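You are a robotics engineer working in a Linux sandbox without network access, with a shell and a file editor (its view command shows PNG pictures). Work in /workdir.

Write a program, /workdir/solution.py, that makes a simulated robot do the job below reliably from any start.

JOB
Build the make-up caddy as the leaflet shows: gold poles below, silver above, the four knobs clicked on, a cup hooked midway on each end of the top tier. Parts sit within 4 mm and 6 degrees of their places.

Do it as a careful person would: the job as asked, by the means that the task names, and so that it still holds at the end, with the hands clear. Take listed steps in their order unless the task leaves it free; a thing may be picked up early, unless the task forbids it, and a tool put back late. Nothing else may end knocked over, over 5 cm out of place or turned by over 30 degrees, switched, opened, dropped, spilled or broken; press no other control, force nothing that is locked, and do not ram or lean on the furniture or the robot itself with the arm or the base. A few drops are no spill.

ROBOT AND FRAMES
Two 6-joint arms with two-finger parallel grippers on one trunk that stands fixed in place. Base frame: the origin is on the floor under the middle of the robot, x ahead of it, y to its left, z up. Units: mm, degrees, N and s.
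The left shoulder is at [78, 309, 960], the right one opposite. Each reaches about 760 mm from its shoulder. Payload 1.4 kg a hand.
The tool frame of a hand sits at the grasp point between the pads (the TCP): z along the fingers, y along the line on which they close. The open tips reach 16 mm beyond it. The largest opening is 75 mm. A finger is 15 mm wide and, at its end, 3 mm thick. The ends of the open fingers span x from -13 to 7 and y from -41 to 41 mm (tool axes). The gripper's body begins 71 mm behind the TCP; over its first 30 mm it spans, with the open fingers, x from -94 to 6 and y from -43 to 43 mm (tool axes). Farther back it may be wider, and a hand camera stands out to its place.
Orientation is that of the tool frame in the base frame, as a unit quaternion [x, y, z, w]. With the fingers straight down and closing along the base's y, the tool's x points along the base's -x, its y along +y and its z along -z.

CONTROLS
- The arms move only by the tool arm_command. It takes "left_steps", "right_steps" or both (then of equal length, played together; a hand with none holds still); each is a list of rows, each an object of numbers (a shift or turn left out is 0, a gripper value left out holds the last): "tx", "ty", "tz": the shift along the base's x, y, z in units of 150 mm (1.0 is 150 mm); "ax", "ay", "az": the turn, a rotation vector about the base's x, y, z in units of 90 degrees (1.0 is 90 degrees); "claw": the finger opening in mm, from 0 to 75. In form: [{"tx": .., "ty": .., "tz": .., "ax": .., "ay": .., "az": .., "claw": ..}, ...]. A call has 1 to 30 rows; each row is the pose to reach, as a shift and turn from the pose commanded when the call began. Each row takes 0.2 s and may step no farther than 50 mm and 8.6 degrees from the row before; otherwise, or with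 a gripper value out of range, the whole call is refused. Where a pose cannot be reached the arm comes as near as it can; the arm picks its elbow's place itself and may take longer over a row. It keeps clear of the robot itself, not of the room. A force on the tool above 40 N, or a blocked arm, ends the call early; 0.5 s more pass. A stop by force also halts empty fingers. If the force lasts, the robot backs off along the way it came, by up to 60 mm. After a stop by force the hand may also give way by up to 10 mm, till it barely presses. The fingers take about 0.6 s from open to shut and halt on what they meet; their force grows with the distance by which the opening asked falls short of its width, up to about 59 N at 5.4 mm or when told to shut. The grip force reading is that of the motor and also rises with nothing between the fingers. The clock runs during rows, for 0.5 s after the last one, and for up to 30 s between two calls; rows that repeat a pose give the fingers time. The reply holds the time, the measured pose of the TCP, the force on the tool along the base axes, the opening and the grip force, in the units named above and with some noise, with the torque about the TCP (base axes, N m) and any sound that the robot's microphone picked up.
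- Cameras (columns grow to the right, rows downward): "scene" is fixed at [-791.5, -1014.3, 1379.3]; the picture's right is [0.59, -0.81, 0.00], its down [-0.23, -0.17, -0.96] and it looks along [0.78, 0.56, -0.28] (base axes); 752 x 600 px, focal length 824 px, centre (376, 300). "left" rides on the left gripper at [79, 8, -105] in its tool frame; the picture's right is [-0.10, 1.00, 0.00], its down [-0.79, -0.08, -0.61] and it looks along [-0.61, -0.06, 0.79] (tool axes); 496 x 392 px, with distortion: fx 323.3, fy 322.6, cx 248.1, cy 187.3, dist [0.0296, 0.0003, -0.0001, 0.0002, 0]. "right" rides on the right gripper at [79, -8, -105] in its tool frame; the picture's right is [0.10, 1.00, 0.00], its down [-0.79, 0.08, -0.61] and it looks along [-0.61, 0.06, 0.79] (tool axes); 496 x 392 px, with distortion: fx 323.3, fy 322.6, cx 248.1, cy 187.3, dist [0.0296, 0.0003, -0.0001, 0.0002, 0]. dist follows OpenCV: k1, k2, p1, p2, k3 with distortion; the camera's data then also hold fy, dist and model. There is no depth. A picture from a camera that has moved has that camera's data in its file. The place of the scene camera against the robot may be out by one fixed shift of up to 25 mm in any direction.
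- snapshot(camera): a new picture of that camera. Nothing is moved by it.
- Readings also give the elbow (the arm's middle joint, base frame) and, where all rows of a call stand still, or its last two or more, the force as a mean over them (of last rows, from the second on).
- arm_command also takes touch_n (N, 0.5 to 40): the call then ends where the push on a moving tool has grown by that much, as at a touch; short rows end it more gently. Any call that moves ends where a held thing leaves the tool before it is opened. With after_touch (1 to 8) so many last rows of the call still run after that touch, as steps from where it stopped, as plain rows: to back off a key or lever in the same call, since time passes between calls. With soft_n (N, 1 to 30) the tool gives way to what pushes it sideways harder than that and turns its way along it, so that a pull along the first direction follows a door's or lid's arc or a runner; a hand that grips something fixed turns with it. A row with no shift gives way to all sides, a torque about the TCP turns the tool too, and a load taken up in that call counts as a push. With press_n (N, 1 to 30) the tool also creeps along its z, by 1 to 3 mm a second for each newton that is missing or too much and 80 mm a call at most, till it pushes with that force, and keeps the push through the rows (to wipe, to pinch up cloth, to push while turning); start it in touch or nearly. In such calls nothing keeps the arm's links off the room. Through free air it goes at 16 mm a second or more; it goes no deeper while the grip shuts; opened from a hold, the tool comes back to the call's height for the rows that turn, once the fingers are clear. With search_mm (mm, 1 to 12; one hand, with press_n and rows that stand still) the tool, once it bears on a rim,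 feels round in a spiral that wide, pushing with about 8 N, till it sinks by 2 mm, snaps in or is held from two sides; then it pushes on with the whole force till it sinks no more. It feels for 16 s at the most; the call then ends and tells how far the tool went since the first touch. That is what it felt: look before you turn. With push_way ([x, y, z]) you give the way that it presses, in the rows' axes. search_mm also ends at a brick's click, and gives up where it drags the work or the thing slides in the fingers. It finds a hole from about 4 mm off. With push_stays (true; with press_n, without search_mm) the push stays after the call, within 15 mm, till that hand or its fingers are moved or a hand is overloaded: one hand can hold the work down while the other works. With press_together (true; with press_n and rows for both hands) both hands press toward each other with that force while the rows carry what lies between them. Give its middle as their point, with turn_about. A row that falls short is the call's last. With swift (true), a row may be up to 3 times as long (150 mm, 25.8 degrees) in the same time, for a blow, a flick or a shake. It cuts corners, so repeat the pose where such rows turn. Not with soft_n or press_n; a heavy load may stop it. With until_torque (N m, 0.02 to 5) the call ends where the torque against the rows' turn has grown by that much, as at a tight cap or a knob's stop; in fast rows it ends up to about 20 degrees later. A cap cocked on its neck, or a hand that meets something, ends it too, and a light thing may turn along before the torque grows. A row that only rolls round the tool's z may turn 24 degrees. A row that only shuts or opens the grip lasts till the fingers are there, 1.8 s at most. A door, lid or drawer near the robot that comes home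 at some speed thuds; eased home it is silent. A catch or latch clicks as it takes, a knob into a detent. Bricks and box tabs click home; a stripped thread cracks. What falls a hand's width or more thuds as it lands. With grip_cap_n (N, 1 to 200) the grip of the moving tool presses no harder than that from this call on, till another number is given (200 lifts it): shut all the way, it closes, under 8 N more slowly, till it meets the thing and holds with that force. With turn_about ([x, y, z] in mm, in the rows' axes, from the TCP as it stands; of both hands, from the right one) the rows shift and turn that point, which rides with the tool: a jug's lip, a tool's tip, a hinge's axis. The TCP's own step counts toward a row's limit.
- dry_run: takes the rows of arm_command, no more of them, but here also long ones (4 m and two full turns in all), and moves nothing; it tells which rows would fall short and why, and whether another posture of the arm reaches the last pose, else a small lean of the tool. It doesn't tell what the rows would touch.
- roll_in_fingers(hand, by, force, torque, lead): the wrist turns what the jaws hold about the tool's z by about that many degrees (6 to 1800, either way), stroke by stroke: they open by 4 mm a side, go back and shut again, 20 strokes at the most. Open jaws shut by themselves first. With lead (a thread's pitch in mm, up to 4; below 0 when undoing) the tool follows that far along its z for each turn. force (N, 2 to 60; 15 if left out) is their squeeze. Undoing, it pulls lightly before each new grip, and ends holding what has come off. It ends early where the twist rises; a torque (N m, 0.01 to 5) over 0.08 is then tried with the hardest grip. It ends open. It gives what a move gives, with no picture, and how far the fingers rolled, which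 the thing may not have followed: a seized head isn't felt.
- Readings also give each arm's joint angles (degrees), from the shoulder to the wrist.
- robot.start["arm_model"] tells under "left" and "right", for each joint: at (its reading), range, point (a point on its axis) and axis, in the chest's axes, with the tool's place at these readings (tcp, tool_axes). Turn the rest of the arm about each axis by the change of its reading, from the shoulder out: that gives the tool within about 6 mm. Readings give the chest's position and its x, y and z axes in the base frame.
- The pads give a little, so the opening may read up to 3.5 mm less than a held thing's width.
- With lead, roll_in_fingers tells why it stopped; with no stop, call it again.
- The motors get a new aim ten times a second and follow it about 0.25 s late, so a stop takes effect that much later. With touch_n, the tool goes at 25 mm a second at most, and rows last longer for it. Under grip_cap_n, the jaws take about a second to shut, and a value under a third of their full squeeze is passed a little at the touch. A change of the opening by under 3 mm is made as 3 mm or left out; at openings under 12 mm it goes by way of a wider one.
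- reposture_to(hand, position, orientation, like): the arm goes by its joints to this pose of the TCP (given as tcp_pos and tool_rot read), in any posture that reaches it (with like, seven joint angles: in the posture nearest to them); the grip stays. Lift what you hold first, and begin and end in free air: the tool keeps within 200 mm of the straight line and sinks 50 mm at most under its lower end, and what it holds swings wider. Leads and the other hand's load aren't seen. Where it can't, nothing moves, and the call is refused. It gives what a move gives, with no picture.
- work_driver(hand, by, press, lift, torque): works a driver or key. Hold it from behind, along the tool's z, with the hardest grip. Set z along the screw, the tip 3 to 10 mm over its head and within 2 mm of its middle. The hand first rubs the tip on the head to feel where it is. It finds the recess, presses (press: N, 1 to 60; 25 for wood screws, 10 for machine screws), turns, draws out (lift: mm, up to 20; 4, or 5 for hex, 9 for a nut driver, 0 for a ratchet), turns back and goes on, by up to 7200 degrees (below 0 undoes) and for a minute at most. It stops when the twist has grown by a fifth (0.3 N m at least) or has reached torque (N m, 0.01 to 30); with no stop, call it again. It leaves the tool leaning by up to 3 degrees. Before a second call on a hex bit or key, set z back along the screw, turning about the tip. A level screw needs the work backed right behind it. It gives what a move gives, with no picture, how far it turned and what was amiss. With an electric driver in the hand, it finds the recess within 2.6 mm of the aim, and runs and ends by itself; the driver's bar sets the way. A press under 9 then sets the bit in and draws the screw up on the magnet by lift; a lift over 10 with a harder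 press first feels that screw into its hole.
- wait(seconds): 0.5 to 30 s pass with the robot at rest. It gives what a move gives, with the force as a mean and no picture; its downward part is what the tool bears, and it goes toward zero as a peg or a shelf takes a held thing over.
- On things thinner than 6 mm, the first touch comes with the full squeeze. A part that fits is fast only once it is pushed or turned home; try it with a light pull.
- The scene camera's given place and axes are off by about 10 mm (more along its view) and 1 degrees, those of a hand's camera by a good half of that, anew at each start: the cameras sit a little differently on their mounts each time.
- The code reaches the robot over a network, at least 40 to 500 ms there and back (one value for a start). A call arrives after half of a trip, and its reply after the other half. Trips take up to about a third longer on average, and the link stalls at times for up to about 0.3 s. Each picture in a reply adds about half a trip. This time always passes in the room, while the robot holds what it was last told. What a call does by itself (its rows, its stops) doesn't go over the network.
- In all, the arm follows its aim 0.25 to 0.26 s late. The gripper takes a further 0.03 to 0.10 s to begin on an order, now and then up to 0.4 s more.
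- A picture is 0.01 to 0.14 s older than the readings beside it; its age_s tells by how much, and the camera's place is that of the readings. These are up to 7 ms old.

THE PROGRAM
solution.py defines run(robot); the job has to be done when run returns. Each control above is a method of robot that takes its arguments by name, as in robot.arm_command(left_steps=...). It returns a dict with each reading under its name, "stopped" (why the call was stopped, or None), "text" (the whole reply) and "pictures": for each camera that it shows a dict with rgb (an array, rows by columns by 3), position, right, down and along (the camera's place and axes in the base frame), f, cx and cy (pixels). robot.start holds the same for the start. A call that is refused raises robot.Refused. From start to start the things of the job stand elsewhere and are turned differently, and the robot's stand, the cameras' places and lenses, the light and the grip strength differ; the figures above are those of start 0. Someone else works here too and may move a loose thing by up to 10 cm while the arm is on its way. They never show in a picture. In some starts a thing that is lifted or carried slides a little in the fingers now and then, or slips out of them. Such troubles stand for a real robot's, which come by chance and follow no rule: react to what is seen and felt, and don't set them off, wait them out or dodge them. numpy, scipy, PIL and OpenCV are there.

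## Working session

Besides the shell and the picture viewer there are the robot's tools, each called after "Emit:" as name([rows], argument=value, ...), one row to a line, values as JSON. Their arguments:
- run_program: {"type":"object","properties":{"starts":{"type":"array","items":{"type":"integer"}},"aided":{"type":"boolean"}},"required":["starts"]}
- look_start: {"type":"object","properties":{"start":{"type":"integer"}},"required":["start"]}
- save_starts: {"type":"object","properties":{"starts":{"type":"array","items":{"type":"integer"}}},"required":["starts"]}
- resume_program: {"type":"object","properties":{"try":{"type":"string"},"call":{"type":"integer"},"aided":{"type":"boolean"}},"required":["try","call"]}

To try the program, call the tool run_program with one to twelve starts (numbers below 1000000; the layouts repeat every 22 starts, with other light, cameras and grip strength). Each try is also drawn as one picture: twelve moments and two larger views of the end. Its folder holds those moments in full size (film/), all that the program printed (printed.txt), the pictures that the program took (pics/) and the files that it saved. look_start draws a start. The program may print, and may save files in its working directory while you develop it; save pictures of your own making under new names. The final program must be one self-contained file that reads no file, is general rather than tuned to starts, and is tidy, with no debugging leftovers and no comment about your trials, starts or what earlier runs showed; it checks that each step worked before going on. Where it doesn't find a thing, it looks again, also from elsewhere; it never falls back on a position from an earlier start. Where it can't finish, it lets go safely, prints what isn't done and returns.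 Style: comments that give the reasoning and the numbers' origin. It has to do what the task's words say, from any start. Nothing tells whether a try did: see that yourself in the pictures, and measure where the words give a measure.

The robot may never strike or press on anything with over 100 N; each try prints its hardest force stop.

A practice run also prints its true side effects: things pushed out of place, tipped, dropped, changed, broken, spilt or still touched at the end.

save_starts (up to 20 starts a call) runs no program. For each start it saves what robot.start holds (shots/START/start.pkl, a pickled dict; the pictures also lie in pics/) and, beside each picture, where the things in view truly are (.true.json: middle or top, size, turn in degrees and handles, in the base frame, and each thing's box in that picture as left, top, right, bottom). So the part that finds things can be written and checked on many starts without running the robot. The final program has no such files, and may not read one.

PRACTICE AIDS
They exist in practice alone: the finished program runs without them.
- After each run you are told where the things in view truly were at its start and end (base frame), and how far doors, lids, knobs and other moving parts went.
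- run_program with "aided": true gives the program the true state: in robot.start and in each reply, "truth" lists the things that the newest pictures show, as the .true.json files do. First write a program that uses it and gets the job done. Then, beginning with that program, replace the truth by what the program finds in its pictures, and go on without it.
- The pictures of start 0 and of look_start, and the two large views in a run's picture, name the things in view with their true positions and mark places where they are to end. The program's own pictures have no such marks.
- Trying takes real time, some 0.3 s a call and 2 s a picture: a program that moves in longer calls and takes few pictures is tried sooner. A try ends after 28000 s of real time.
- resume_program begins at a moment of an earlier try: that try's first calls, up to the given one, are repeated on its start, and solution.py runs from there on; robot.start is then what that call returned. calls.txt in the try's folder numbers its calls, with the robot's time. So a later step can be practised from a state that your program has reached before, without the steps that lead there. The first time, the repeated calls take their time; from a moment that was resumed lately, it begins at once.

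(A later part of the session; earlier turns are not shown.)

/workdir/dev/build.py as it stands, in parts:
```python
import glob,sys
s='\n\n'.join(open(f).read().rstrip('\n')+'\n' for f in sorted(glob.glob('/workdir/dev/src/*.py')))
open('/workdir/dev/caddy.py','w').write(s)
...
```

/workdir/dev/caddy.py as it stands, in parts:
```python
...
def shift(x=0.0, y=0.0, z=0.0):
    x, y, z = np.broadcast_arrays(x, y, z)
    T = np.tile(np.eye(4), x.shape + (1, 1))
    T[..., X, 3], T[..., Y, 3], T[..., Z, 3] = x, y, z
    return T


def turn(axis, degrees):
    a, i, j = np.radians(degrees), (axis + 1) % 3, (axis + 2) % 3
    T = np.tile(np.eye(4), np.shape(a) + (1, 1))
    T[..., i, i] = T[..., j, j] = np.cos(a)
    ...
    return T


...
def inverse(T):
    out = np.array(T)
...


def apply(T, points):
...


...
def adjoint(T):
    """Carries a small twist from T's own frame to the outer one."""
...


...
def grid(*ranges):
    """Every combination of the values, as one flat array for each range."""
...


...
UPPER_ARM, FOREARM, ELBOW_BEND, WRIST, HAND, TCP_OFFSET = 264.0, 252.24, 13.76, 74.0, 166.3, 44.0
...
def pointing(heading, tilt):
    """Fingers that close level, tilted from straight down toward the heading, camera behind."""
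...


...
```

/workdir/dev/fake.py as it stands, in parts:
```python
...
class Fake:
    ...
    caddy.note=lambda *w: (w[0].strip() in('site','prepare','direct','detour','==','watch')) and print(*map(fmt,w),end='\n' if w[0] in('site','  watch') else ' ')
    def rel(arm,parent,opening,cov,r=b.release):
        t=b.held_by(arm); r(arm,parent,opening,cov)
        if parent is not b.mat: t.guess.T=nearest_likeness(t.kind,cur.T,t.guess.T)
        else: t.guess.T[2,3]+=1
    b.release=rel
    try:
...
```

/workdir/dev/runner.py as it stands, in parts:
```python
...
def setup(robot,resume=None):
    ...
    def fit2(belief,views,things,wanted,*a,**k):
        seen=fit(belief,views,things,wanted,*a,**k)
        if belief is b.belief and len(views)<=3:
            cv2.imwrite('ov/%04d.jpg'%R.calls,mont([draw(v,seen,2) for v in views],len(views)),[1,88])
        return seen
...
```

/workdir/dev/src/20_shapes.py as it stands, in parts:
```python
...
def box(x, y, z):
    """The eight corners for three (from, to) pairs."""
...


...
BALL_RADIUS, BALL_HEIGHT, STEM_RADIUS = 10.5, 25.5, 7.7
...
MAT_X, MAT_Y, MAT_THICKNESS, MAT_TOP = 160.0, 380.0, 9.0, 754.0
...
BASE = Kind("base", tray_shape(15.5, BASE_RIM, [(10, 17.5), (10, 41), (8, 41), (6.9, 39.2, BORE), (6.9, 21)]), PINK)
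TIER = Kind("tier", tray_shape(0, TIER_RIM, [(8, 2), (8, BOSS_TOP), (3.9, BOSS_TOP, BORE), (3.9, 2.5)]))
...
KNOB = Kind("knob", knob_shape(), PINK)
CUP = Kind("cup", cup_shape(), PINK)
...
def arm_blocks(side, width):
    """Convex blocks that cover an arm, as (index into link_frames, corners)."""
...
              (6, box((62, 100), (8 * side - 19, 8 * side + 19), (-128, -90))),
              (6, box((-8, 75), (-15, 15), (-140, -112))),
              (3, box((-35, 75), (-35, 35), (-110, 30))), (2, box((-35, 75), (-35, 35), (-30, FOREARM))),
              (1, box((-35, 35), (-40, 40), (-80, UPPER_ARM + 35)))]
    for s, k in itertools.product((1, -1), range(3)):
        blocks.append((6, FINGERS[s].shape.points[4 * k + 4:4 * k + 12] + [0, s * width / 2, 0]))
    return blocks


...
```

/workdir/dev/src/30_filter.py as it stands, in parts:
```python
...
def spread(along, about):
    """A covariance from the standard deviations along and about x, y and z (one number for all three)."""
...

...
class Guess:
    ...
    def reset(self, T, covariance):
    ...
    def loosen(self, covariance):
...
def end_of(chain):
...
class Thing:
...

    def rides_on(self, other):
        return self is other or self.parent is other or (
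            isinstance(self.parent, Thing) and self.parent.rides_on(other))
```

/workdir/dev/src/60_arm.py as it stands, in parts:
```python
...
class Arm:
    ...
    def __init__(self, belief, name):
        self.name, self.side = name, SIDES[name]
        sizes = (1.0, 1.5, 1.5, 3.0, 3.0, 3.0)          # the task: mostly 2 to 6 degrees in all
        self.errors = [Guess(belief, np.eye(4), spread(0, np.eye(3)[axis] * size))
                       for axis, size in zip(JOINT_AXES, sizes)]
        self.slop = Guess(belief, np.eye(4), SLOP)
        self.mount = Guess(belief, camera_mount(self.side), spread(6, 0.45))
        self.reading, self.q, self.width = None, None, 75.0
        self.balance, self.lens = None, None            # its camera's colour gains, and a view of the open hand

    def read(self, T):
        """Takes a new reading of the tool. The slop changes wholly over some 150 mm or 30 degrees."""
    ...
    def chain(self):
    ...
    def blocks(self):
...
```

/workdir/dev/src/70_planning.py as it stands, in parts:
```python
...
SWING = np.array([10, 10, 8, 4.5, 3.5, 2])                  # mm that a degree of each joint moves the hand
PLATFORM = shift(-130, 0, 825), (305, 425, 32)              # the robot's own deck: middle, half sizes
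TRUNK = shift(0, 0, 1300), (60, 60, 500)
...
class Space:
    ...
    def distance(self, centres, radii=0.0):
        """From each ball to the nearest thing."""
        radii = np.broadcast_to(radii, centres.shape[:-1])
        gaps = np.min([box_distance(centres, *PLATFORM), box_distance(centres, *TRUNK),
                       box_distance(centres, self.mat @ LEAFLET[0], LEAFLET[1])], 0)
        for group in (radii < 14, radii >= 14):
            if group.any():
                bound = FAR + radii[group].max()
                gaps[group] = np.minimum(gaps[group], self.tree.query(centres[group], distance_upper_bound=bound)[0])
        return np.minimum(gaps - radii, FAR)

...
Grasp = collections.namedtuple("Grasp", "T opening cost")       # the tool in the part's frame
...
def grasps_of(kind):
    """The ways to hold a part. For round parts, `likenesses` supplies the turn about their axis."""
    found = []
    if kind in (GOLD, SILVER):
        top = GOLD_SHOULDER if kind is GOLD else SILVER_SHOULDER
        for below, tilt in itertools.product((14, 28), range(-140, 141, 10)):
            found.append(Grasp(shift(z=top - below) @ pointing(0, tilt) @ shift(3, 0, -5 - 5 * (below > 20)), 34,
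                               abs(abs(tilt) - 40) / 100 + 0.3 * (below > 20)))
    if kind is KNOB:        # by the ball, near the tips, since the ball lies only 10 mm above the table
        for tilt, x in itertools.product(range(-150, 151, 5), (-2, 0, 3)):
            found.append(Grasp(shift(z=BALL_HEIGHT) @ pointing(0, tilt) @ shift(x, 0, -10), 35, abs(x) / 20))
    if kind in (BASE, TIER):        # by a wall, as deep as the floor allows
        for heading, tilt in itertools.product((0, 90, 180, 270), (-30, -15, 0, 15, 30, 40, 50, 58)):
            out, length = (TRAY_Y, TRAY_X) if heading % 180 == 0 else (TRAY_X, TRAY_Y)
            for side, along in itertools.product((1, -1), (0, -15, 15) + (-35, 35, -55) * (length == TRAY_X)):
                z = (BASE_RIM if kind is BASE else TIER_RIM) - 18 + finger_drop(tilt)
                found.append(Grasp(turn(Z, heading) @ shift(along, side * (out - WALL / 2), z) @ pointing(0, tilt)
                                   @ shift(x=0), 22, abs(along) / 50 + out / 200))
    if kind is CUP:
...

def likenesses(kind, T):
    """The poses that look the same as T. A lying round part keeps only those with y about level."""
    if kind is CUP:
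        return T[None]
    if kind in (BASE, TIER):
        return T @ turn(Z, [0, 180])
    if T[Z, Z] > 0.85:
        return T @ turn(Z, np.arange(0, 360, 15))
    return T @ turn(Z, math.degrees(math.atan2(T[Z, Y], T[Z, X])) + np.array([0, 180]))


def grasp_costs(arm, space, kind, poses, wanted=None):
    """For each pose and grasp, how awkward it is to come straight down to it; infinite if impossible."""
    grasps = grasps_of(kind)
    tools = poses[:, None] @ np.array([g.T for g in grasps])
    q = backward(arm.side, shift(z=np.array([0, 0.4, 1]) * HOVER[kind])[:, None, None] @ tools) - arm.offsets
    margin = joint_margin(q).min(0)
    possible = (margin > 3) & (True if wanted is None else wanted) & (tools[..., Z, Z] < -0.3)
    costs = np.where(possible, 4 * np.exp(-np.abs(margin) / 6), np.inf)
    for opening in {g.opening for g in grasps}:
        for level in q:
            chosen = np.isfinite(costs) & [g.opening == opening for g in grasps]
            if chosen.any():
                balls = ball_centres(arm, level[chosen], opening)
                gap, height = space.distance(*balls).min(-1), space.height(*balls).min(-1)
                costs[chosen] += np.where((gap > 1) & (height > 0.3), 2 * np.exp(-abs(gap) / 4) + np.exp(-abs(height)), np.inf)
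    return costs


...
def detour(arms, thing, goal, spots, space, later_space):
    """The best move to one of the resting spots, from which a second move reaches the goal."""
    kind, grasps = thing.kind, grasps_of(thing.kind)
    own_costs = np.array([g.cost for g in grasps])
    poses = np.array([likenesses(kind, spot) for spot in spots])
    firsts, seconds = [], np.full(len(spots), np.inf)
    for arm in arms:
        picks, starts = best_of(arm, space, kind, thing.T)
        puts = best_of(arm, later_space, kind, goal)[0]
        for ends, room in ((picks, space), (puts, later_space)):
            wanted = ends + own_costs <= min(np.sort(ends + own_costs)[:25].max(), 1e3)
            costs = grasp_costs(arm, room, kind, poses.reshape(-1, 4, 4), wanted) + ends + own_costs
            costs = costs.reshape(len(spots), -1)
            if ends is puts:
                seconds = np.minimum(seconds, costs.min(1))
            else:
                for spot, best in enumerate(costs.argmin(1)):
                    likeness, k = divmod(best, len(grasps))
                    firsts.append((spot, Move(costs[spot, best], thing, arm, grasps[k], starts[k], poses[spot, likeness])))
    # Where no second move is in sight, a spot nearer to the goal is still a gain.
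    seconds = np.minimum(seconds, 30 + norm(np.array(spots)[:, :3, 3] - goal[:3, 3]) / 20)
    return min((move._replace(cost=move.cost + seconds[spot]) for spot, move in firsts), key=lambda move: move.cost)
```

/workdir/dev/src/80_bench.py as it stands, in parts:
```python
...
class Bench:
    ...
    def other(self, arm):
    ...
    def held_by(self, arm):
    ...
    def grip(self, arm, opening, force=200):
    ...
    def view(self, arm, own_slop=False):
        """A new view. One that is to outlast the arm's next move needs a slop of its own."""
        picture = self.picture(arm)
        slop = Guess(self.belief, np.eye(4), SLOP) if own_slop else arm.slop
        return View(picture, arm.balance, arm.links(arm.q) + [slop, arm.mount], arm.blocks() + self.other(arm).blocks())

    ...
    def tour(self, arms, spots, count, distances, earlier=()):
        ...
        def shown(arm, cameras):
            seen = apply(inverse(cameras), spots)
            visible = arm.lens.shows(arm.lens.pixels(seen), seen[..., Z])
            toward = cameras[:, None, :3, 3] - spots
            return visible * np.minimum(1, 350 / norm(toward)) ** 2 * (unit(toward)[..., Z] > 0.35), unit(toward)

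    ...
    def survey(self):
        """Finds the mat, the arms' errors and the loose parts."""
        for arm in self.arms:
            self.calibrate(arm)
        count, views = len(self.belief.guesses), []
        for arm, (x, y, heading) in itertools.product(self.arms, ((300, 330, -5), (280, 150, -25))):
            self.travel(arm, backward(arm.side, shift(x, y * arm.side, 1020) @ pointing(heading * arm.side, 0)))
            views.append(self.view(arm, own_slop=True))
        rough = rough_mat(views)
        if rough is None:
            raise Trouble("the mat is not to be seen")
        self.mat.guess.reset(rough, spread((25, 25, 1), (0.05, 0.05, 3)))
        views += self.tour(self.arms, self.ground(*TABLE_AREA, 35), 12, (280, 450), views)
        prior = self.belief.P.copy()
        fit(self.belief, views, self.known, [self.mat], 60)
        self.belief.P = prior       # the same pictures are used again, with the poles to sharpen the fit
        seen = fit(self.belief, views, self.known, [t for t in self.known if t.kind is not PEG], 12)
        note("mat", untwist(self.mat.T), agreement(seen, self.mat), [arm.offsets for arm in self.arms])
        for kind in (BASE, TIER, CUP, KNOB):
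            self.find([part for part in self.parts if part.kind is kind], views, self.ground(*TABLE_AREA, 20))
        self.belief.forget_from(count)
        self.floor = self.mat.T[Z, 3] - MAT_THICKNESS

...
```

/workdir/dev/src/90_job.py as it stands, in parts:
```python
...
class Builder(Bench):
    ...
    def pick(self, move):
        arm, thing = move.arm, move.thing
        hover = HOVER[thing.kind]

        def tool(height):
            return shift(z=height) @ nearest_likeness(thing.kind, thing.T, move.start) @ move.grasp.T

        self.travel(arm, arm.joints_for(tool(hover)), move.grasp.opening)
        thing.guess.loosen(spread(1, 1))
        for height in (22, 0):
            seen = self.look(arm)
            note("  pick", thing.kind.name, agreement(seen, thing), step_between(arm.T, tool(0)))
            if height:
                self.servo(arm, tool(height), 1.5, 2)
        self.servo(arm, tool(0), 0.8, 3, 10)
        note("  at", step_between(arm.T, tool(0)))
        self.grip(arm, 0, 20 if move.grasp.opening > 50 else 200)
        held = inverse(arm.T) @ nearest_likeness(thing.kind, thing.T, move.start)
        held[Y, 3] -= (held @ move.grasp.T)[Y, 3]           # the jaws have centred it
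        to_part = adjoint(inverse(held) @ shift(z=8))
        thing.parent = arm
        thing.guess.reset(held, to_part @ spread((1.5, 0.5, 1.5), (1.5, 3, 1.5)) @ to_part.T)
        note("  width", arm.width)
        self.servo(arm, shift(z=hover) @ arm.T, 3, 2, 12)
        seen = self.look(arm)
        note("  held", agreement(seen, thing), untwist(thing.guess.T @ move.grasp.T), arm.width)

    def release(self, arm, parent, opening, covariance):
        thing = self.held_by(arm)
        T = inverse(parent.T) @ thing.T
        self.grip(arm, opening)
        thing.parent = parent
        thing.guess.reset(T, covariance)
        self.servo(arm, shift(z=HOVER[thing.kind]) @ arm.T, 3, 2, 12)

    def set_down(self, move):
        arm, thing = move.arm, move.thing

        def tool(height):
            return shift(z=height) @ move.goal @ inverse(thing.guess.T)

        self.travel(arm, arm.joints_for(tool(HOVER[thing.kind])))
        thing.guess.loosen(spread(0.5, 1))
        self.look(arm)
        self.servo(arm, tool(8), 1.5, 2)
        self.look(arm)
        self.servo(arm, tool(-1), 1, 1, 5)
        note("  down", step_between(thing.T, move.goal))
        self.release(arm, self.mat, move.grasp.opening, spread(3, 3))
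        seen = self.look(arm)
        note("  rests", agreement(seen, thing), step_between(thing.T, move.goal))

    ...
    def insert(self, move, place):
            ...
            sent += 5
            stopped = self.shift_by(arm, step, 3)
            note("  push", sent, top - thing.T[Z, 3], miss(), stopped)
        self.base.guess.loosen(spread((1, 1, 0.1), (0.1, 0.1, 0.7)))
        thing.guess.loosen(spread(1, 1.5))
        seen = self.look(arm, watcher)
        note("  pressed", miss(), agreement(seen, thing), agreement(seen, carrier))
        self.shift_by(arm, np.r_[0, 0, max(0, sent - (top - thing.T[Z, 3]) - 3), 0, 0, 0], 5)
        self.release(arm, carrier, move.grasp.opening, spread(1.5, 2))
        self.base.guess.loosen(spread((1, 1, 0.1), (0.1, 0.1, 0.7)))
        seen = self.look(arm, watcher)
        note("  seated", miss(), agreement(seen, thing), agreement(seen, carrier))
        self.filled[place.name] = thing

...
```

```bash
cd /workdir/dev; python3 - <<'E'
def sub(p,*pairs):
    p='/workdir/dev/src/'+p; s=open(p).read()
    for a,b in zip(pairs[::2],pairs[1::2]):
        assert a in s,(p,a); s=s.replace(a,b)
    open(p,'w').write(s)
import inspect
open('/workdir/dev/ed.py','w').write('''def sub(p,*pairs):
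    p='/workdir/dev/src/'+p; s=open(p).read()
    for a,b in zip(pairs[::2],pairs[1::2]):
        assert a in s,(p,a); s=s.replace(a,b)
    open(p,'w').write(s)
def between(p,a,b,new):
    p='/workdir/dev/src/'+p; s=open(p).read(); i=s.index(a); j=s.index(b,i+1) if b else len(s)
    open(p,'w').write(s[:i]+new+s[j:])
''')
sub('60_arm.py',"(1.0, 1.5, 1.5, 3.0, 3.0, 3.0) ","(0.5, 1.0, 1.0, 2.5, 2.5, 2.5) ")
sub('20_shapes.py',"(1, box((-35, 35), (-40, 40), (-80, UPPER_ARM + 35)))]","(1, box((-35, 35), (-40, 40), (0, UPPER_ARM + 35))), (0, box((-50, 55), (-50, 50), (-110, 40)))]")
sub('30_filter.py','''    def rides_on''','''    def loosen(self, along, about, T=None):
        """Adds doubt along and about the base's axes, turning about the middle; with T it starts anew there."""
        if T is not None:
            self.guess.reset(inverse(end_of(self.chain()[:-1])) @ T, spread(0, 0))
        to_own = adjoint(inverse(self.T) @ shift(*self.middle))
        self.guess.loosen(to_own @ spread(along, about) @ to_own.T)

    def rides_on''')
sub('70_planning.py','''for tilt, x in itertools.product(range(-150, 151, 5), (-2, 0, 3)):
            found.append(Grasp(shift(z=BALL_HEIGHT) @ pointing(0, tilt) @ shift(x, 0, -10), 35, abs(x) / 20))''',
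'''for tilt, (depth, opening, cost) in itertools.product(range(-150, 151, 6), ((10, 35, 0), (12.5, 29, 1))):
            found.append(Grasp(shift(z=BALL_HEIGHT) @ pointing(0, tilt) @ shift(1, 0, -depth), opening, cost))
        for way, tilt in itertools.product((0, 180), (-30, -15, 0, 15, 30, 45)):        # end to end, where it is tight
            found.append(Grasp(shift(z=18) @ turn(Y, 90) @ turn(Z, 90 + way) @ pointing(0, tilt) @ shift(z=-10), 46, 2))''',
"def likenesses(kind, T):","def likenesses(kind, T, leans=(0, -12, 12, -24, 24)):",
"+ np.array([0, 180]))","+ np.add(*grid((0, 180), leans)))",
"likenesses(kind, spot) for spot","likenesses(kind, spot, [0]) for spot",
"(height > 0.3), 2 * np.exp(-abs(gap) / 4) + np.exp(-abs(height)), np.inf)","(height > -1), 2 * np.exp(-abs(gap) / 4) + np.exp(-abs(height + 1) / 1.5),\n                                          np.inf)",
"PLATFORM = shift(-130, 0, 825), (305, 425, 32)              # the robot's own deck: middle, half sizes","DECK_EDGE, DECK_TOP = 175.0, 857.0                          # the deck that the arms stand on\nDECK = shift(DECK_EDGE - 100, 0, DECK_TOP - 32), (100, 425, 32)         # boxes: their middle and half sizes",
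"*PLATFORM","*DECK")
sub('80_bench.py',"arm.blocks() + self.other(arm).blocks())","\n                    arm.blocks() + self.other(arm).blocks() + [apply(DECK[0], box(*np.outer(DECK[1], (-1, 1))))])",
"""            return visible * np""","""            visible &= toward[..., Z] * (spots[:, X] - DECK_EDGE) > -toward[..., X] * (DECK_TOP - spots[:, Z])
            return visible * np""",
"""        for kind in (BASE, TIER, CUP, KNOB):
""","""        self.floor = MAT_TOP + HOOK_TOP + 10        # the poles are known now, and the rest is lower than this
        for kind in (BASE, TIER, CUP, KNOB):
""")
sub('90_job.py',"        thing.guess.loosen(spread(1, 1))\n","        thing.loosen((1.5, 1.5, 0.2), (0.3, 0.3, 1.5))\n",
"""    def release(self, arm, parent, opening, covariance):
        thing = self.held_by(arm)
        T = inverse(parent.T) @ thing.T
        self.grip(arm, opening)
        thing.parent = parent
        thing.guess.reset(T, covariance)
""","""    def release(self, arm, opening, parent, T, along, about):
        thing = self.held_by(arm)
        self.grip(arm, opening)
        thing.parent = parent
        thing.loosen(along, about, T)
""","self.release(arm, self.mat, move.grasp.opening, spread(3, 3))","self.release(arm, move.grasp.opening, self.mat, move.goal, (3, 3, 0.3), (0.5, 0.5, 8))",
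"self.release(arm, carrier, move.grasp.opening, spread(1.5, 2))","self.release(arm, move.grasp.opening, carrier, thing.T, 1.5, 2)")
s=open('fake.py').read()
s=s.replace("""    def rel(arm,parent,opening,cov,r=b.release):
        t=b.held_by(arm); r(arm,parent,opening,cov)""","""    def rel(arm,opening,parent,*a,r=b.release):
        t=b.held_by(arm); r(arm,opening,parent,*a)""").replace("        else: t.guess.T[2,3]+=1\n","")
open('fake.py','w').write(s)
s=open('runner.py').read(); s=s.replace("and len(views)<=3","and 0<len(views)<=3"); open('runner.py','w').write(s)
E
python3 build.py; OMP_NUM_THREADS=1 python3 fake.py 3 | cut -c1-250
```

```text
# 3 [507.  63.]
site [430.4 7.8 755.1] 0.74
prepare cup [633.5 139.5 777.4] False 0.02 prepare cup [463.6 -162.5 777.6] False 1.72 prepare knob [386.1 -15.9 765.2] True inf  direct (0.78) left  detour 1.29 left [493.1 388.9 762.7] prepare knob [406.8 452.2 756.5] False 0.14 prepare knob [336.3
== gold pole 2  direct (0.03 0.12 0.03) left   watch -0.14 6 [-104.4 -216.4 91.1]
== gold pole 3  direct (0.03 0.03) left   watch -0.13 3 [-19.0 -244.1 85.6]
== gold pole 4  direct (0.03) left   watch -0.15 6 [-158.2 -161.6 66.7]
== lower tier  direct (0.53 0.33) left   watch -0.07 257 [-208.5 19.5 130.5]
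== silver pole 1  direct (0.23 0.06 0.07 0.02) right   watch 0.00 43 [-155.0 172.2 106.3]
== silver pole 2  direct (0.26 0.16 0.12) right   watch -0.08 19 [-164.6 158.8 82.2]
== silver pole 3  direct (0.08 0.03) right   watch -0.08 21 [-104.7 196.6 86.4]
== silver pole 4  direct (0.05) right   watch -0.11 17 [-56.9 220.5 71.1]
== upper tier  direct (0.53) right   watch 0.07 223 [-166.2 150.5 125.6]
== knob 1  direct (0.50 1.75 inf inf) left   watch -0.15 4 [4.1 -218.6 54.2]
== knob 2  direct (1.30 inf 1.18) left   watch 0.03 106 [-162.7 -128.0 106.5]
== knob 3  direct (1.29 inf) left   watch 0.03 29 [34.9 -215.0 93.3]
== knob 4  direct (inf) left  detour 0.92 left [457.6 384.3 762.8]  direct (0.37) left   watch -0.00 22 [12.9 -214.3 118.9]
== cup 1  direct (inf inf) left  detour 0.58 left [523.0 252.6 754.8]  direct (0.25) left   watch -0.12 19 [70.1 -217.1 102.5]
== cup 2  direct (1.03) right   watch -0.01 29 [-60.6 213.4 90.4]
time 659.1 cpu 126.544816291
```

```bash
cd /workdir; ls; ls dev dev/src; wc -l dev/src/*; cat solution.py
```

```text
dev
pics
runs
shots
solution.py
start0
tmp
dev:
__pycache__
ba.py
build.py
caddy.py
crop.py
dbg.py
ed.py
fake.py
lib0.py
mont.py
runner.py
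src
t1.py
t2.py
t3.py
t4.py
t5.py
t6.py
t7.py
t8.py
vis0.py

dev/src:
10_geometry.py
20_shapes.py
30_filter.py
40_vision.py
50_finding.py
60_arm.py
70_planning.py
80_bench.py
90_job.py
  175 dev/src/10_geometry.py
  171 dev/src/20_shapes.py
   85 dev/src/30_filter.py
  220 dev/src/40_vision.py
  166 dev/src/50_finding.py
   50 dev/src/60_arm.py
  256 dev/src/70_planning.py
  245 dev/src/80_bench.py
  250 dev/src/90_job.py
 1618 total
import sys; sys.path.insert(0,'/workdir/dev')
from runner import *
def run(robot):
    b,R=setup(robot)
    try:
        b.survey(); checkpoint(b,R,'survey'); c.note('cpu',time.process_time())
        for h in (0,1): R.snapshot(camera='scene')
    except Exception:
        c.note(traceback.format_exc()); print(traceback.format_exc()[-600:])
```

```bash
cd /workdir/dev; cat src/10_geometry.py src/20_shapes.py
```

```text
"""Builds the three-tier make-up caddy with two soft arms and their hand cameras.

The arms' readings are centimetres off at the fingertips, and the fits are tighter than a
millimetre. So everything is done by sight: outlines of known parts are matched to the edges in
the hand cameras' pictures, and one Kalman filter holds the parts' poses together with the errors
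of the arms. While one hand fits a part, the other watches from the side.

Units are mm and degrees. A pose is a 4 x 4 matrix; most functions also take stacks of them.
"""
import collections
import copy
import functools
import itertools
import math

import cv2
import numpy as np
from scipy.sparse.csgraph import dijkstra
from scipy.spatial import cKDTree
from scipy.spatial.transform import Rotation

X, Y, Z = 0, 1, 2


# ---------------------------------------------------------------------------------------- poses

def shift(x=0.0, y=0.0, z=0.0):
    x, y, z = np.broadcast_arrays(x, y, z)
    T = np.tile(np.eye(4), x.shape + (1, 1))
    T[..., X, 3], T[..., Y, 3], T[..., Z, 3] = x, y, z
    return T


def turn(axis, degrees):
    a, i, j = np.radians(degrees), (axis + 1) % 3, (axis + 2) % 3
    T = np.tile(np.eye(4), np.shape(a) + (1, 1))
    T[..., i, i] = T[..., j, j] = np.cos(a)
    T[..., j, i], T[..., i, j] = np.sin(a), -np.sin(a)
    return T


def pose(axes, place):
    """The pose with these (nearly) square axes as its columns."""
    u, _, v = np.linalg.svd(axes)
    T = shift(*place)
    T[:3, :3] = u @ v
    return T


def inverse(T):
    out = np.array(T)
    out[..., :3, :3] = np.swapaxes(T[..., :3, :3], -1, -2)
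    out[..., :3, 3:] = -out[..., :3, :3] @ T[..., :3, 3:]
    return out


def apply(T, points):
    points = np.asarray(points, float)
    place = T[..., None, :3, 3] if points.ndim > 1 else T[..., :3, 3]
    return points @ np.swapaxes(T[..., :3, :3], -1, -2) + place


def twist(v):
    """The pose for a shift v[:3] and a rotation vector v[3:]."""
    T = shift(*v[:3])
    T[:3, :3] = cv2.Rodrigues(np.radians(np.asarray(v[3:], float)))[0]
    return T


def untwist(T):
    return np.r_[T[:3, 3], Rotation.from_matrix(T[:3, :3]).as_rotvec(degrees=True)]


def step_between(A, B):
    """The shift and the turn about A's origin that lead from A to B, in the outer axes."""
    return np.r_[B[:3, 3] - A[:3, 3], untwist(B @ inverse(A))[3:]]


def stepped(A, step):
    T = twist(np.r_[0, 0, 0, step[3:]]) @ A
    T[:3, 3] = A[:3, 3] + step[:3]
    return T


def adjoint(T):
    """Carries a small twist from T's own frame to the outer one."""
    R, out = T[:3, :3], np.zeros((6, 6))
    out[:3, :3] = out[3:, 3:] = R
    out[:3, 3:] = np.radians(cross(T[:3, 3], R.T).T)
    return out


def cross(a, b):
    return a[..., [Y, Z, X]] * b[..., [Z, X, Y]] - a[..., [Z, X, Y]] * b[..., [Y, Z, X]]


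def norm(v):
    return np.sqrt((v * v).sum(-1))


def unit(v):
    return v / (norm(v)[..., None] + 1e-9)


def grid(*ranges):
    """Every combination of the values, as one flat array for each range."""
    return [a.ravel() for a in np.meshgrid(*ranges, indexing="ij")]


# ------------------------------------------------------------------------------ the arms' build

# Lengths and ranges from robot.start["arm_model"]. The joints are counted so that both arms obey
# the same formulas: yaw, shoulder, elbow, wrist pitch, wrist side, roll.
SIDES = {"left": 1, "right": -1}
UPPER_ARM, FOREARM, ELBOW_BEND, WRIST, HAND, TCP_OFFSET = 264.0, 252.24, 13.76, 74.0, 166.3, 44.0
JOINT_AXES = (Z, Y, Y, Y, X, Z)
JOINT_LOW = np.array([-148, -88, ELBOW_BEND + 12, -88, -88, -118])   # the elbow never quite straight
JOINT_HIGH = np.array([148, 118, 175, 88, 88, 118])
DOWN = turn(Y, 180)
FLANGE_TO_TOOL = shift(-TCP_OFFSET, 0, -HAND) @ DOWN


def shoulder(side):
    return np.array([60.0, 300.0 * side, 960.0])


def link_steps(side, q):
    """From each joint's frame to the next."""
    q = np.moveaxis(q, -1, 0)
    return [shift(*shoulder(side)) @ turn(Z, q[0]),
            shift(x=20) @ turn(Y, q[1]),
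            shift(z=UPPER_ARM) @ turn(Y, q[2] - ELBOW_BEND),
            shift(z=FOREARM) @ turn(Y, q[3] + ELBOW_BEND - 180),
            shift(z=-WRIST) @ turn(X, q[4]),
            turn(Z, q[5])]


def link_frames(side, q):
    """The six joints' frames, and the tool's as the last."""
    return list(itertools.accumulate(link_steps(side, q) + [FLANGE_TO_TOOL], np.matmul))


def forward(side, q):
    return link_frames(side, q)[-1]


def backward(side, T):
    """The joints for a tool pose, elbow up. Out of reach, the elbow comes out straight."""
    flange = T @ inverse(FLANGE_TO_TOOL)
    x, y, z = np.moveaxis(flange[..., :3, 3] - shoulder(side), -1, 0)
    yaw = np.degrees(np.arctan2(y, x))
    M = turn(Z, -yaw) @ flange
    pitch = np.arctan2(M[..., 0, 2], M[..., 2, 2])
    out, up = np.hypot(x, y) - 20 + WRIST * np.sin(pitch), z + WRIST * np.cos(pitch)
    cosine = (out ** 2 + up ** 2 - UPPER_ARM ** 2 - FOREARM ** 2) / (2 * UPPER_ARM * FOREARM)
    elbow = np.arccos(np.clip(cosine, -1, 1))
    lean = np.arctan2(out, up) - np.arctan2(FOREARM * np.sin(elbow), UPPER_ARM + FOREARM * np.cos(elbow))
    rest = np.degrees([lean, elbow, pitch - lean - elbow, np.arcsin(np.clip(-M[..., 1, 2], -1, 1)),
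                       np.arctan2(M[..., 1, 0], M[..., 1, 1])])
    return np.stack([yaw, *rest], -1) + [0, 0, ELBOW_BEND, 180 - ELBOW_BEND, 0, 0]


def joint_margin(q):
    return np.minimum(q - JOINT_LOW, JOINT_HIGH - q).min(-1)


def pointing(heading, tilt):
    """Fingers that close level, tilted from straight down toward the heading, camera behind."""
    return turn(Z, heading) @ turn(Y, -np.asarray(tilt)) @ DOWN


def camera_mount(side):
    """The hand camera in the tool frame, as the task gives it."""
    axes = [[-0.0974 * side, 0.9952, 0], [-0.787, -0.077 * side, -0.612], [-0.609, -0.0598 * side, 0.7907]]
    return pose(np.transpose(axes), [79.3, 7.9 * side, -104.6])
# --------------------------------------------------------------------------------------- shapes

OUTLINE, BORE, CREASE = 1, 2, 3     # how an edge shows: against the background, dark inside, anyhow


class Shape:
    """A mesh of lofts. A loft is a list of (ring of points, how that ring shows as an edge); it runs
    from the underside outward, up and inward, so that all faces look out."""

    def __init__(self, *lofts):
        points, faces, edges = [], [], []
        for loft in lofts:
            n, first_point, first_face = len(loft[0][0]), len(points), len(faces)
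            for ring, _ in loft:
                points.extend(ring)
            for k, i in itertools.product(range(len(loft) - 1), range(n)):
                j, p, f = (i + 1) % n, first_point + k * n, first_face + k * n
                faces.append([p + i, p + j, p + n + j, p + n + i])
                edges.append([p + j, p + n + j, f + i, f + j, 0])
                if k:
                    edges.append([p + i, p + j, f + i, f - n + i, loft[k][1]])
        self.points, self.faces, self.edges = np.array(points), np.array(faces), np.array(edges)
        corners = self.points[self.faces]
        self.normals = cross(corners[:, 2] - corners[:, 0], corners[:, 3] - corners[:, 1])
        self.face_middles = corners.mean(1)
        self.middle = (self.points.min(0) + self.points.max(0)) / 2
        self.radius = norm(self.points - self.middle).max()

    def facing(self, eye):
        return ((eye - self.face_middles) * self.normals).sum(1) > 0

    def skin(self, spacing):
        """Points all over the surface, about this far apart."""
        cloud = []
        for a, b, c, d in self.points[self.faces]:
            u, v = (np.linspace(0, 1, int(2 * length / spacing) + 2)
                    for length in (max(norm(b - a), norm(c - d)), max(norm(d - a), norm(c - b))))
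            u, v = (w[:, None] for w in grid(u, v))
            cloud.append((a * (1 - u) + b * u) * (1 - v) + (d * (1 - u) + c * u) * v)
        cloud = np.concatenate(cloud)
        return cloud[np.unique(np.round(cloud / spacing), axis=0, return_index=True)[1]]


def round_loft(profile, at=(0, 0), n=20):
    """From (radius, height[, edge]) rows. The polygon is widened to the circle's mean radius."""
    a, widen = np.arange(n) * 2 * np.pi / n, 2 / (1 + math.cos(math.pi / n))
    ring = np.c_[np.cos(a), np.sin(a), np.zeros(n)] * widen
    return [(ring * max(r, 0.001) + [*at, z], sum(edge)) for r, z, *edge in profile]


def square_loft(half_x, half_y, radius, profile, at=(0, 0)):
    """A rectangle with round corners, from (inset, height[, edge]) rows; it is capped at both ends."""
    a = np.pi / 2 * np.add(*grid(range(4), np.linspace(0, 1, 4)))
    signs = np.repeat([(1, 1), (-1, 1), (-1, -1), (1, -1)], 4, axis=0)
    rings = []
    for inset, z, *edge in profile:
        r = max(radius - inset, 0.01)
        xy = signs * [half_x - inset - r, half_y - inset - r] + r * np.c_[np.cos(a), np.sin(a)]
        rings.append((np.c_[xy + at, np.full(16, z)], sum(edge)))
    return capped(rings)


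def capped(rings):
    first, last = ((r.mean(0) + 0.001 * (r - r.mean(0)), 0) for r in (rings[0][0], rings[-1][0]))
    return [first, *rings, last]


def box(x, y, z):
    """The eight corners for three (from, to) pairs."""
    return np.array(list(itertools.product(x, y, z)), float)


# ---------------------------------------------------------------------------------------- parts

# All sizes were measured by fitting these shapes to close pictures of the kit.
TRAY_X, TRAY_Y, WALL = 100.0, 60.0, 2.0                 # half sizes of the base and the tiers
CORNERS = [(88.0, 48.0), (-88.0, 48.0), (-88.0, -48.0), (88.0, -48.0)]   # the poles' axes
BASE_RIM, SOCKET_TOP, SOCKET_FLOOR, TIER_RIM, BOSS_TOP = 42.0, 40.5, 21.0, 25.5, 12.5
POLE_RADIUS, PIN_RADIUS = 7.0, 3.8
GOLD_SHOULDER, GOLD_TIP, SILVER_SHOULDER, SILVER_TIP = 89.0, 118.0, 65.3, 87.0
BALL_RADIUS, BALL_HEIGHT, STEM_RADIUS = 10.5, 25.5, 7.7
CUP_X, CUP_Y, CUP_RIM, HOOK_X, HOOK_TOP, LIP_END = 17.0, 22.2, 42.0, 25.1, 44.5, 28.0
MAT_X, MAT_Y, MAT_THICKNESS, MAT_TOP = 160.0, 380.0, 9.0, 754.0
ROW_X, ROW_YS, PEG_YS = -115.0, (189.0, 241.0, 293.0, 345.0), (-75.0, -25.0, 25.0, 75.0)


def tray_shape(bottom, rim, boss):
    walls = square_loft(TRAY_X, TRAY_Y, 8, [(3, bottom), (0.9, bottom + 0.9), (0, bottom + 3), (0, rim),
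                                            (WALL, rim), (WALL, bottom + 2)])
    return Shape(walls, *(round_loft([(0, bottom + 2), *boss, (0, boss[-1][1])], at, 16) for at in CORNERS))


def pole_shape(shoulder_height, tip):
    return Shape(round_loft([(0, 0), (POLE_RADIUS, 0), (POLE_RADIUS, shoulder_height, CREASE),
                             (PIN_RADIUS, shoulder_height), (PIN_RADIUS, tip - 2.3), (1.4, tip), (0, tip)]))


def knob_shape():
    arc = np.linspace(-math.acos(STEM_RADIUS / BALL_RADIUS), np.pi / 2, 12)
    ball = [(BALL_RADIUS * math.cos(a), BALL_HEIGHT + BALL_RADIUS * math.sin(a)) for a in arc]
    return Shape(round_loft([(0, 12), (4.2, 12), (4.2, 0, BORE), (STEM_RADIUS, 0), *ball]))


def cup_shape():
    """The hook is on the +x side: a plate on the rim, and a lip that hangs from it."""
    return Shape(square_loft(CUP_X, CUP_Y, 5, [(1, 0), (0, 1), (0, CUP_RIM), (2.8, CUP_RIM), (2.8, 2)]),
                 square_loft(5.3, 18.4, 0.5, [(0, CUP_RIM), (0, HOOK_TOP)], (HOOK_X - 5.3, 0)),
                 square_loft(1.0, 18.4, 0.5, [(0, LIP_END), (0, CUP_RIM)], (HOOK_X - 1, 0)))


# A finger's cross sections in the tool frame: z, then x of its front and back, then y of its
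# inner and outer face counted from the pad.
FINGER = np.array([(-62, 5, -75, 4, 24), (-45, 5, -63.7, 3.3, 22.7), (-9.4, 5.4, -30.5, 0.8, 7.6),
                   (16, 6.5, -7.2, -0.2, 2.4)])


def finger_shape(side):
    rings = [np.array([[front, side * outer, z], [back, side * outer, z], [back, side * inner, z],
                       [front, side * inner, z]])[::side] for z, front, back, inner, outer in FINGER]
    return Shape(capped([(ring, 0) for ring in rings]))


class Kind:
    """What all parts of one sort share. `colour` weighs red, green and blue so that the part stands out."""

    def __init__(self, name, shape, colour=None):
        self.name, self.shape, self.colour = name, shape, colour
        self.skin = shape.skin(2.5 if shape.radius < 200 else 100)


PINK, GOLDEN, GREEN, DARK = (1.5, -2.0, 0.5), (0.9, 0.4, -1.3), (-1.6, 1.6, 0.0), (-0.4, -0.4, -0.4)
BASE = Kind("base", tray_shape(15.5, BASE_RIM, [(10, 17.5), (10, 41), (8, 41), (6.9, 39.2, BORE), (6.9, 21)]), PINK)
TIER = Kind("tier", tray_shape(0, TIER_RIM, [(8, 2), (8, BOSS_TOP), (3.9, BOSS_TOP, BORE), (3.9, 2.5)]))
GOLD = Kind("gold pole", pole_shape(GOLD_SHOULDER, GOLD_TIP), GOLDEN)
SILVER = Kind("silver pole", pole_shape(SILVER_SHOULDER, SILVER_TIP))
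KNOB = Kind("knob", knob_shape(), PINK)
CUP = Kind("cup", cup_shape(), PINK)
MAT = Kind("mat", Shape(square_loft(MAT_X, MAT_Y, 0.1, [(0, -0.1), (0, 0)])), GREEN)
HOLDER = Kind("holder", Shape(round_loft([(0, 0), (12.7, 0), (12.7, 18), (0, 18)])), GOLDEN)
PEG = Kind("peg", Shape(round_loft([(0, 0), (3.8, 0), (3.8, 8), (0, 8)])), GOLDEN)
FINGERS = {side: Kind("finger", finger_shape(side), DARK) for side in (1, -1)}
BALL = unit(np.random.default_rng(0).normal(size=(100, 3)))         # points all over a unit sphere
BASE.skin = np.concatenate([BASE.skin] + [8 * BALL + [x, y, 8] for x, y in CORNERS])    # its grey feet


def arm_blocks(side, width):
    """Convex blocks that cover an arm, as (index into link_frames, corners)."""
    blocks = [(6, box((-94, 8), (-55, 55), (-101, -59))), (6, box((-80, -8), (-36, 36), (-190, -101))),
              (6, box((62, 100), (8 * side - 19, 8 * side + 19), (-128, -90))),
              (6, box((-8, 75), (-15, 15), (-140, -112))),
              (3, box((-35, 75), (-35, 35), (-110, 30))), (2, box((-35, 75), (-35, 35), (-30, FOREARM))),
              (1, box((-35, 35), (-40, 40), (0, UPPER_ARM + 35))), (0, box((-50, 55), (-50, 50), (-110, 40)))]
    for s, k in itertools.product((1, -1), range(3)):
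        blocks.append((6, FINGERS[s].shape.points[4 * k + 4:4 * k + 12] + [0, s * width / 2, 0]))
    return blocks


@functools.cache
def arm_balls(side, width):
    """Balls that fill an arm, as rows of (index into link_frames, x, y, z, radius)."""
    balls = [(6, x, y, -82, 21) for x in (-73, -43, -14) for y in (-28, 0, 28)]
    balls += [(6, -44, 0, -125, 36), (6, -44, 0, -165, 36), (6, 81, 8 * side, -108, 23), (6, 50, 0, -122, 16),
              (6, 20, 0, -125, 16), (3, 0, 0, 0, 45), (3, 0, 0, -70, 42), (3, 45, 0, -70, 42)]
    balls += [(2, -45 * (1 - k / 4), 0, FOREARM * k / 5, 45) for k in range(5)]
    balls += [(1, 0, 0, UPPER_ARM * k / 4, 50) for k in (2, 3, 4)]
    for z in (14.5, 11, 6, 0, -8, -18, -30, -44, -56):
        front, back, inner, outer = (np.interp(z, FINGER[:, 0], FINGER[:, k]) for k in range(1, 5))
        r = max(1.5, (outer - inner) / 2)
        for x, s in zip(*grid(np.linspace(front - r, back + r, 4 if z > -20 else 5), (1, -1))):
            balls.append((6, x, s * (width / 2 + inner + r), z, r))
    return np.array(balls)
```

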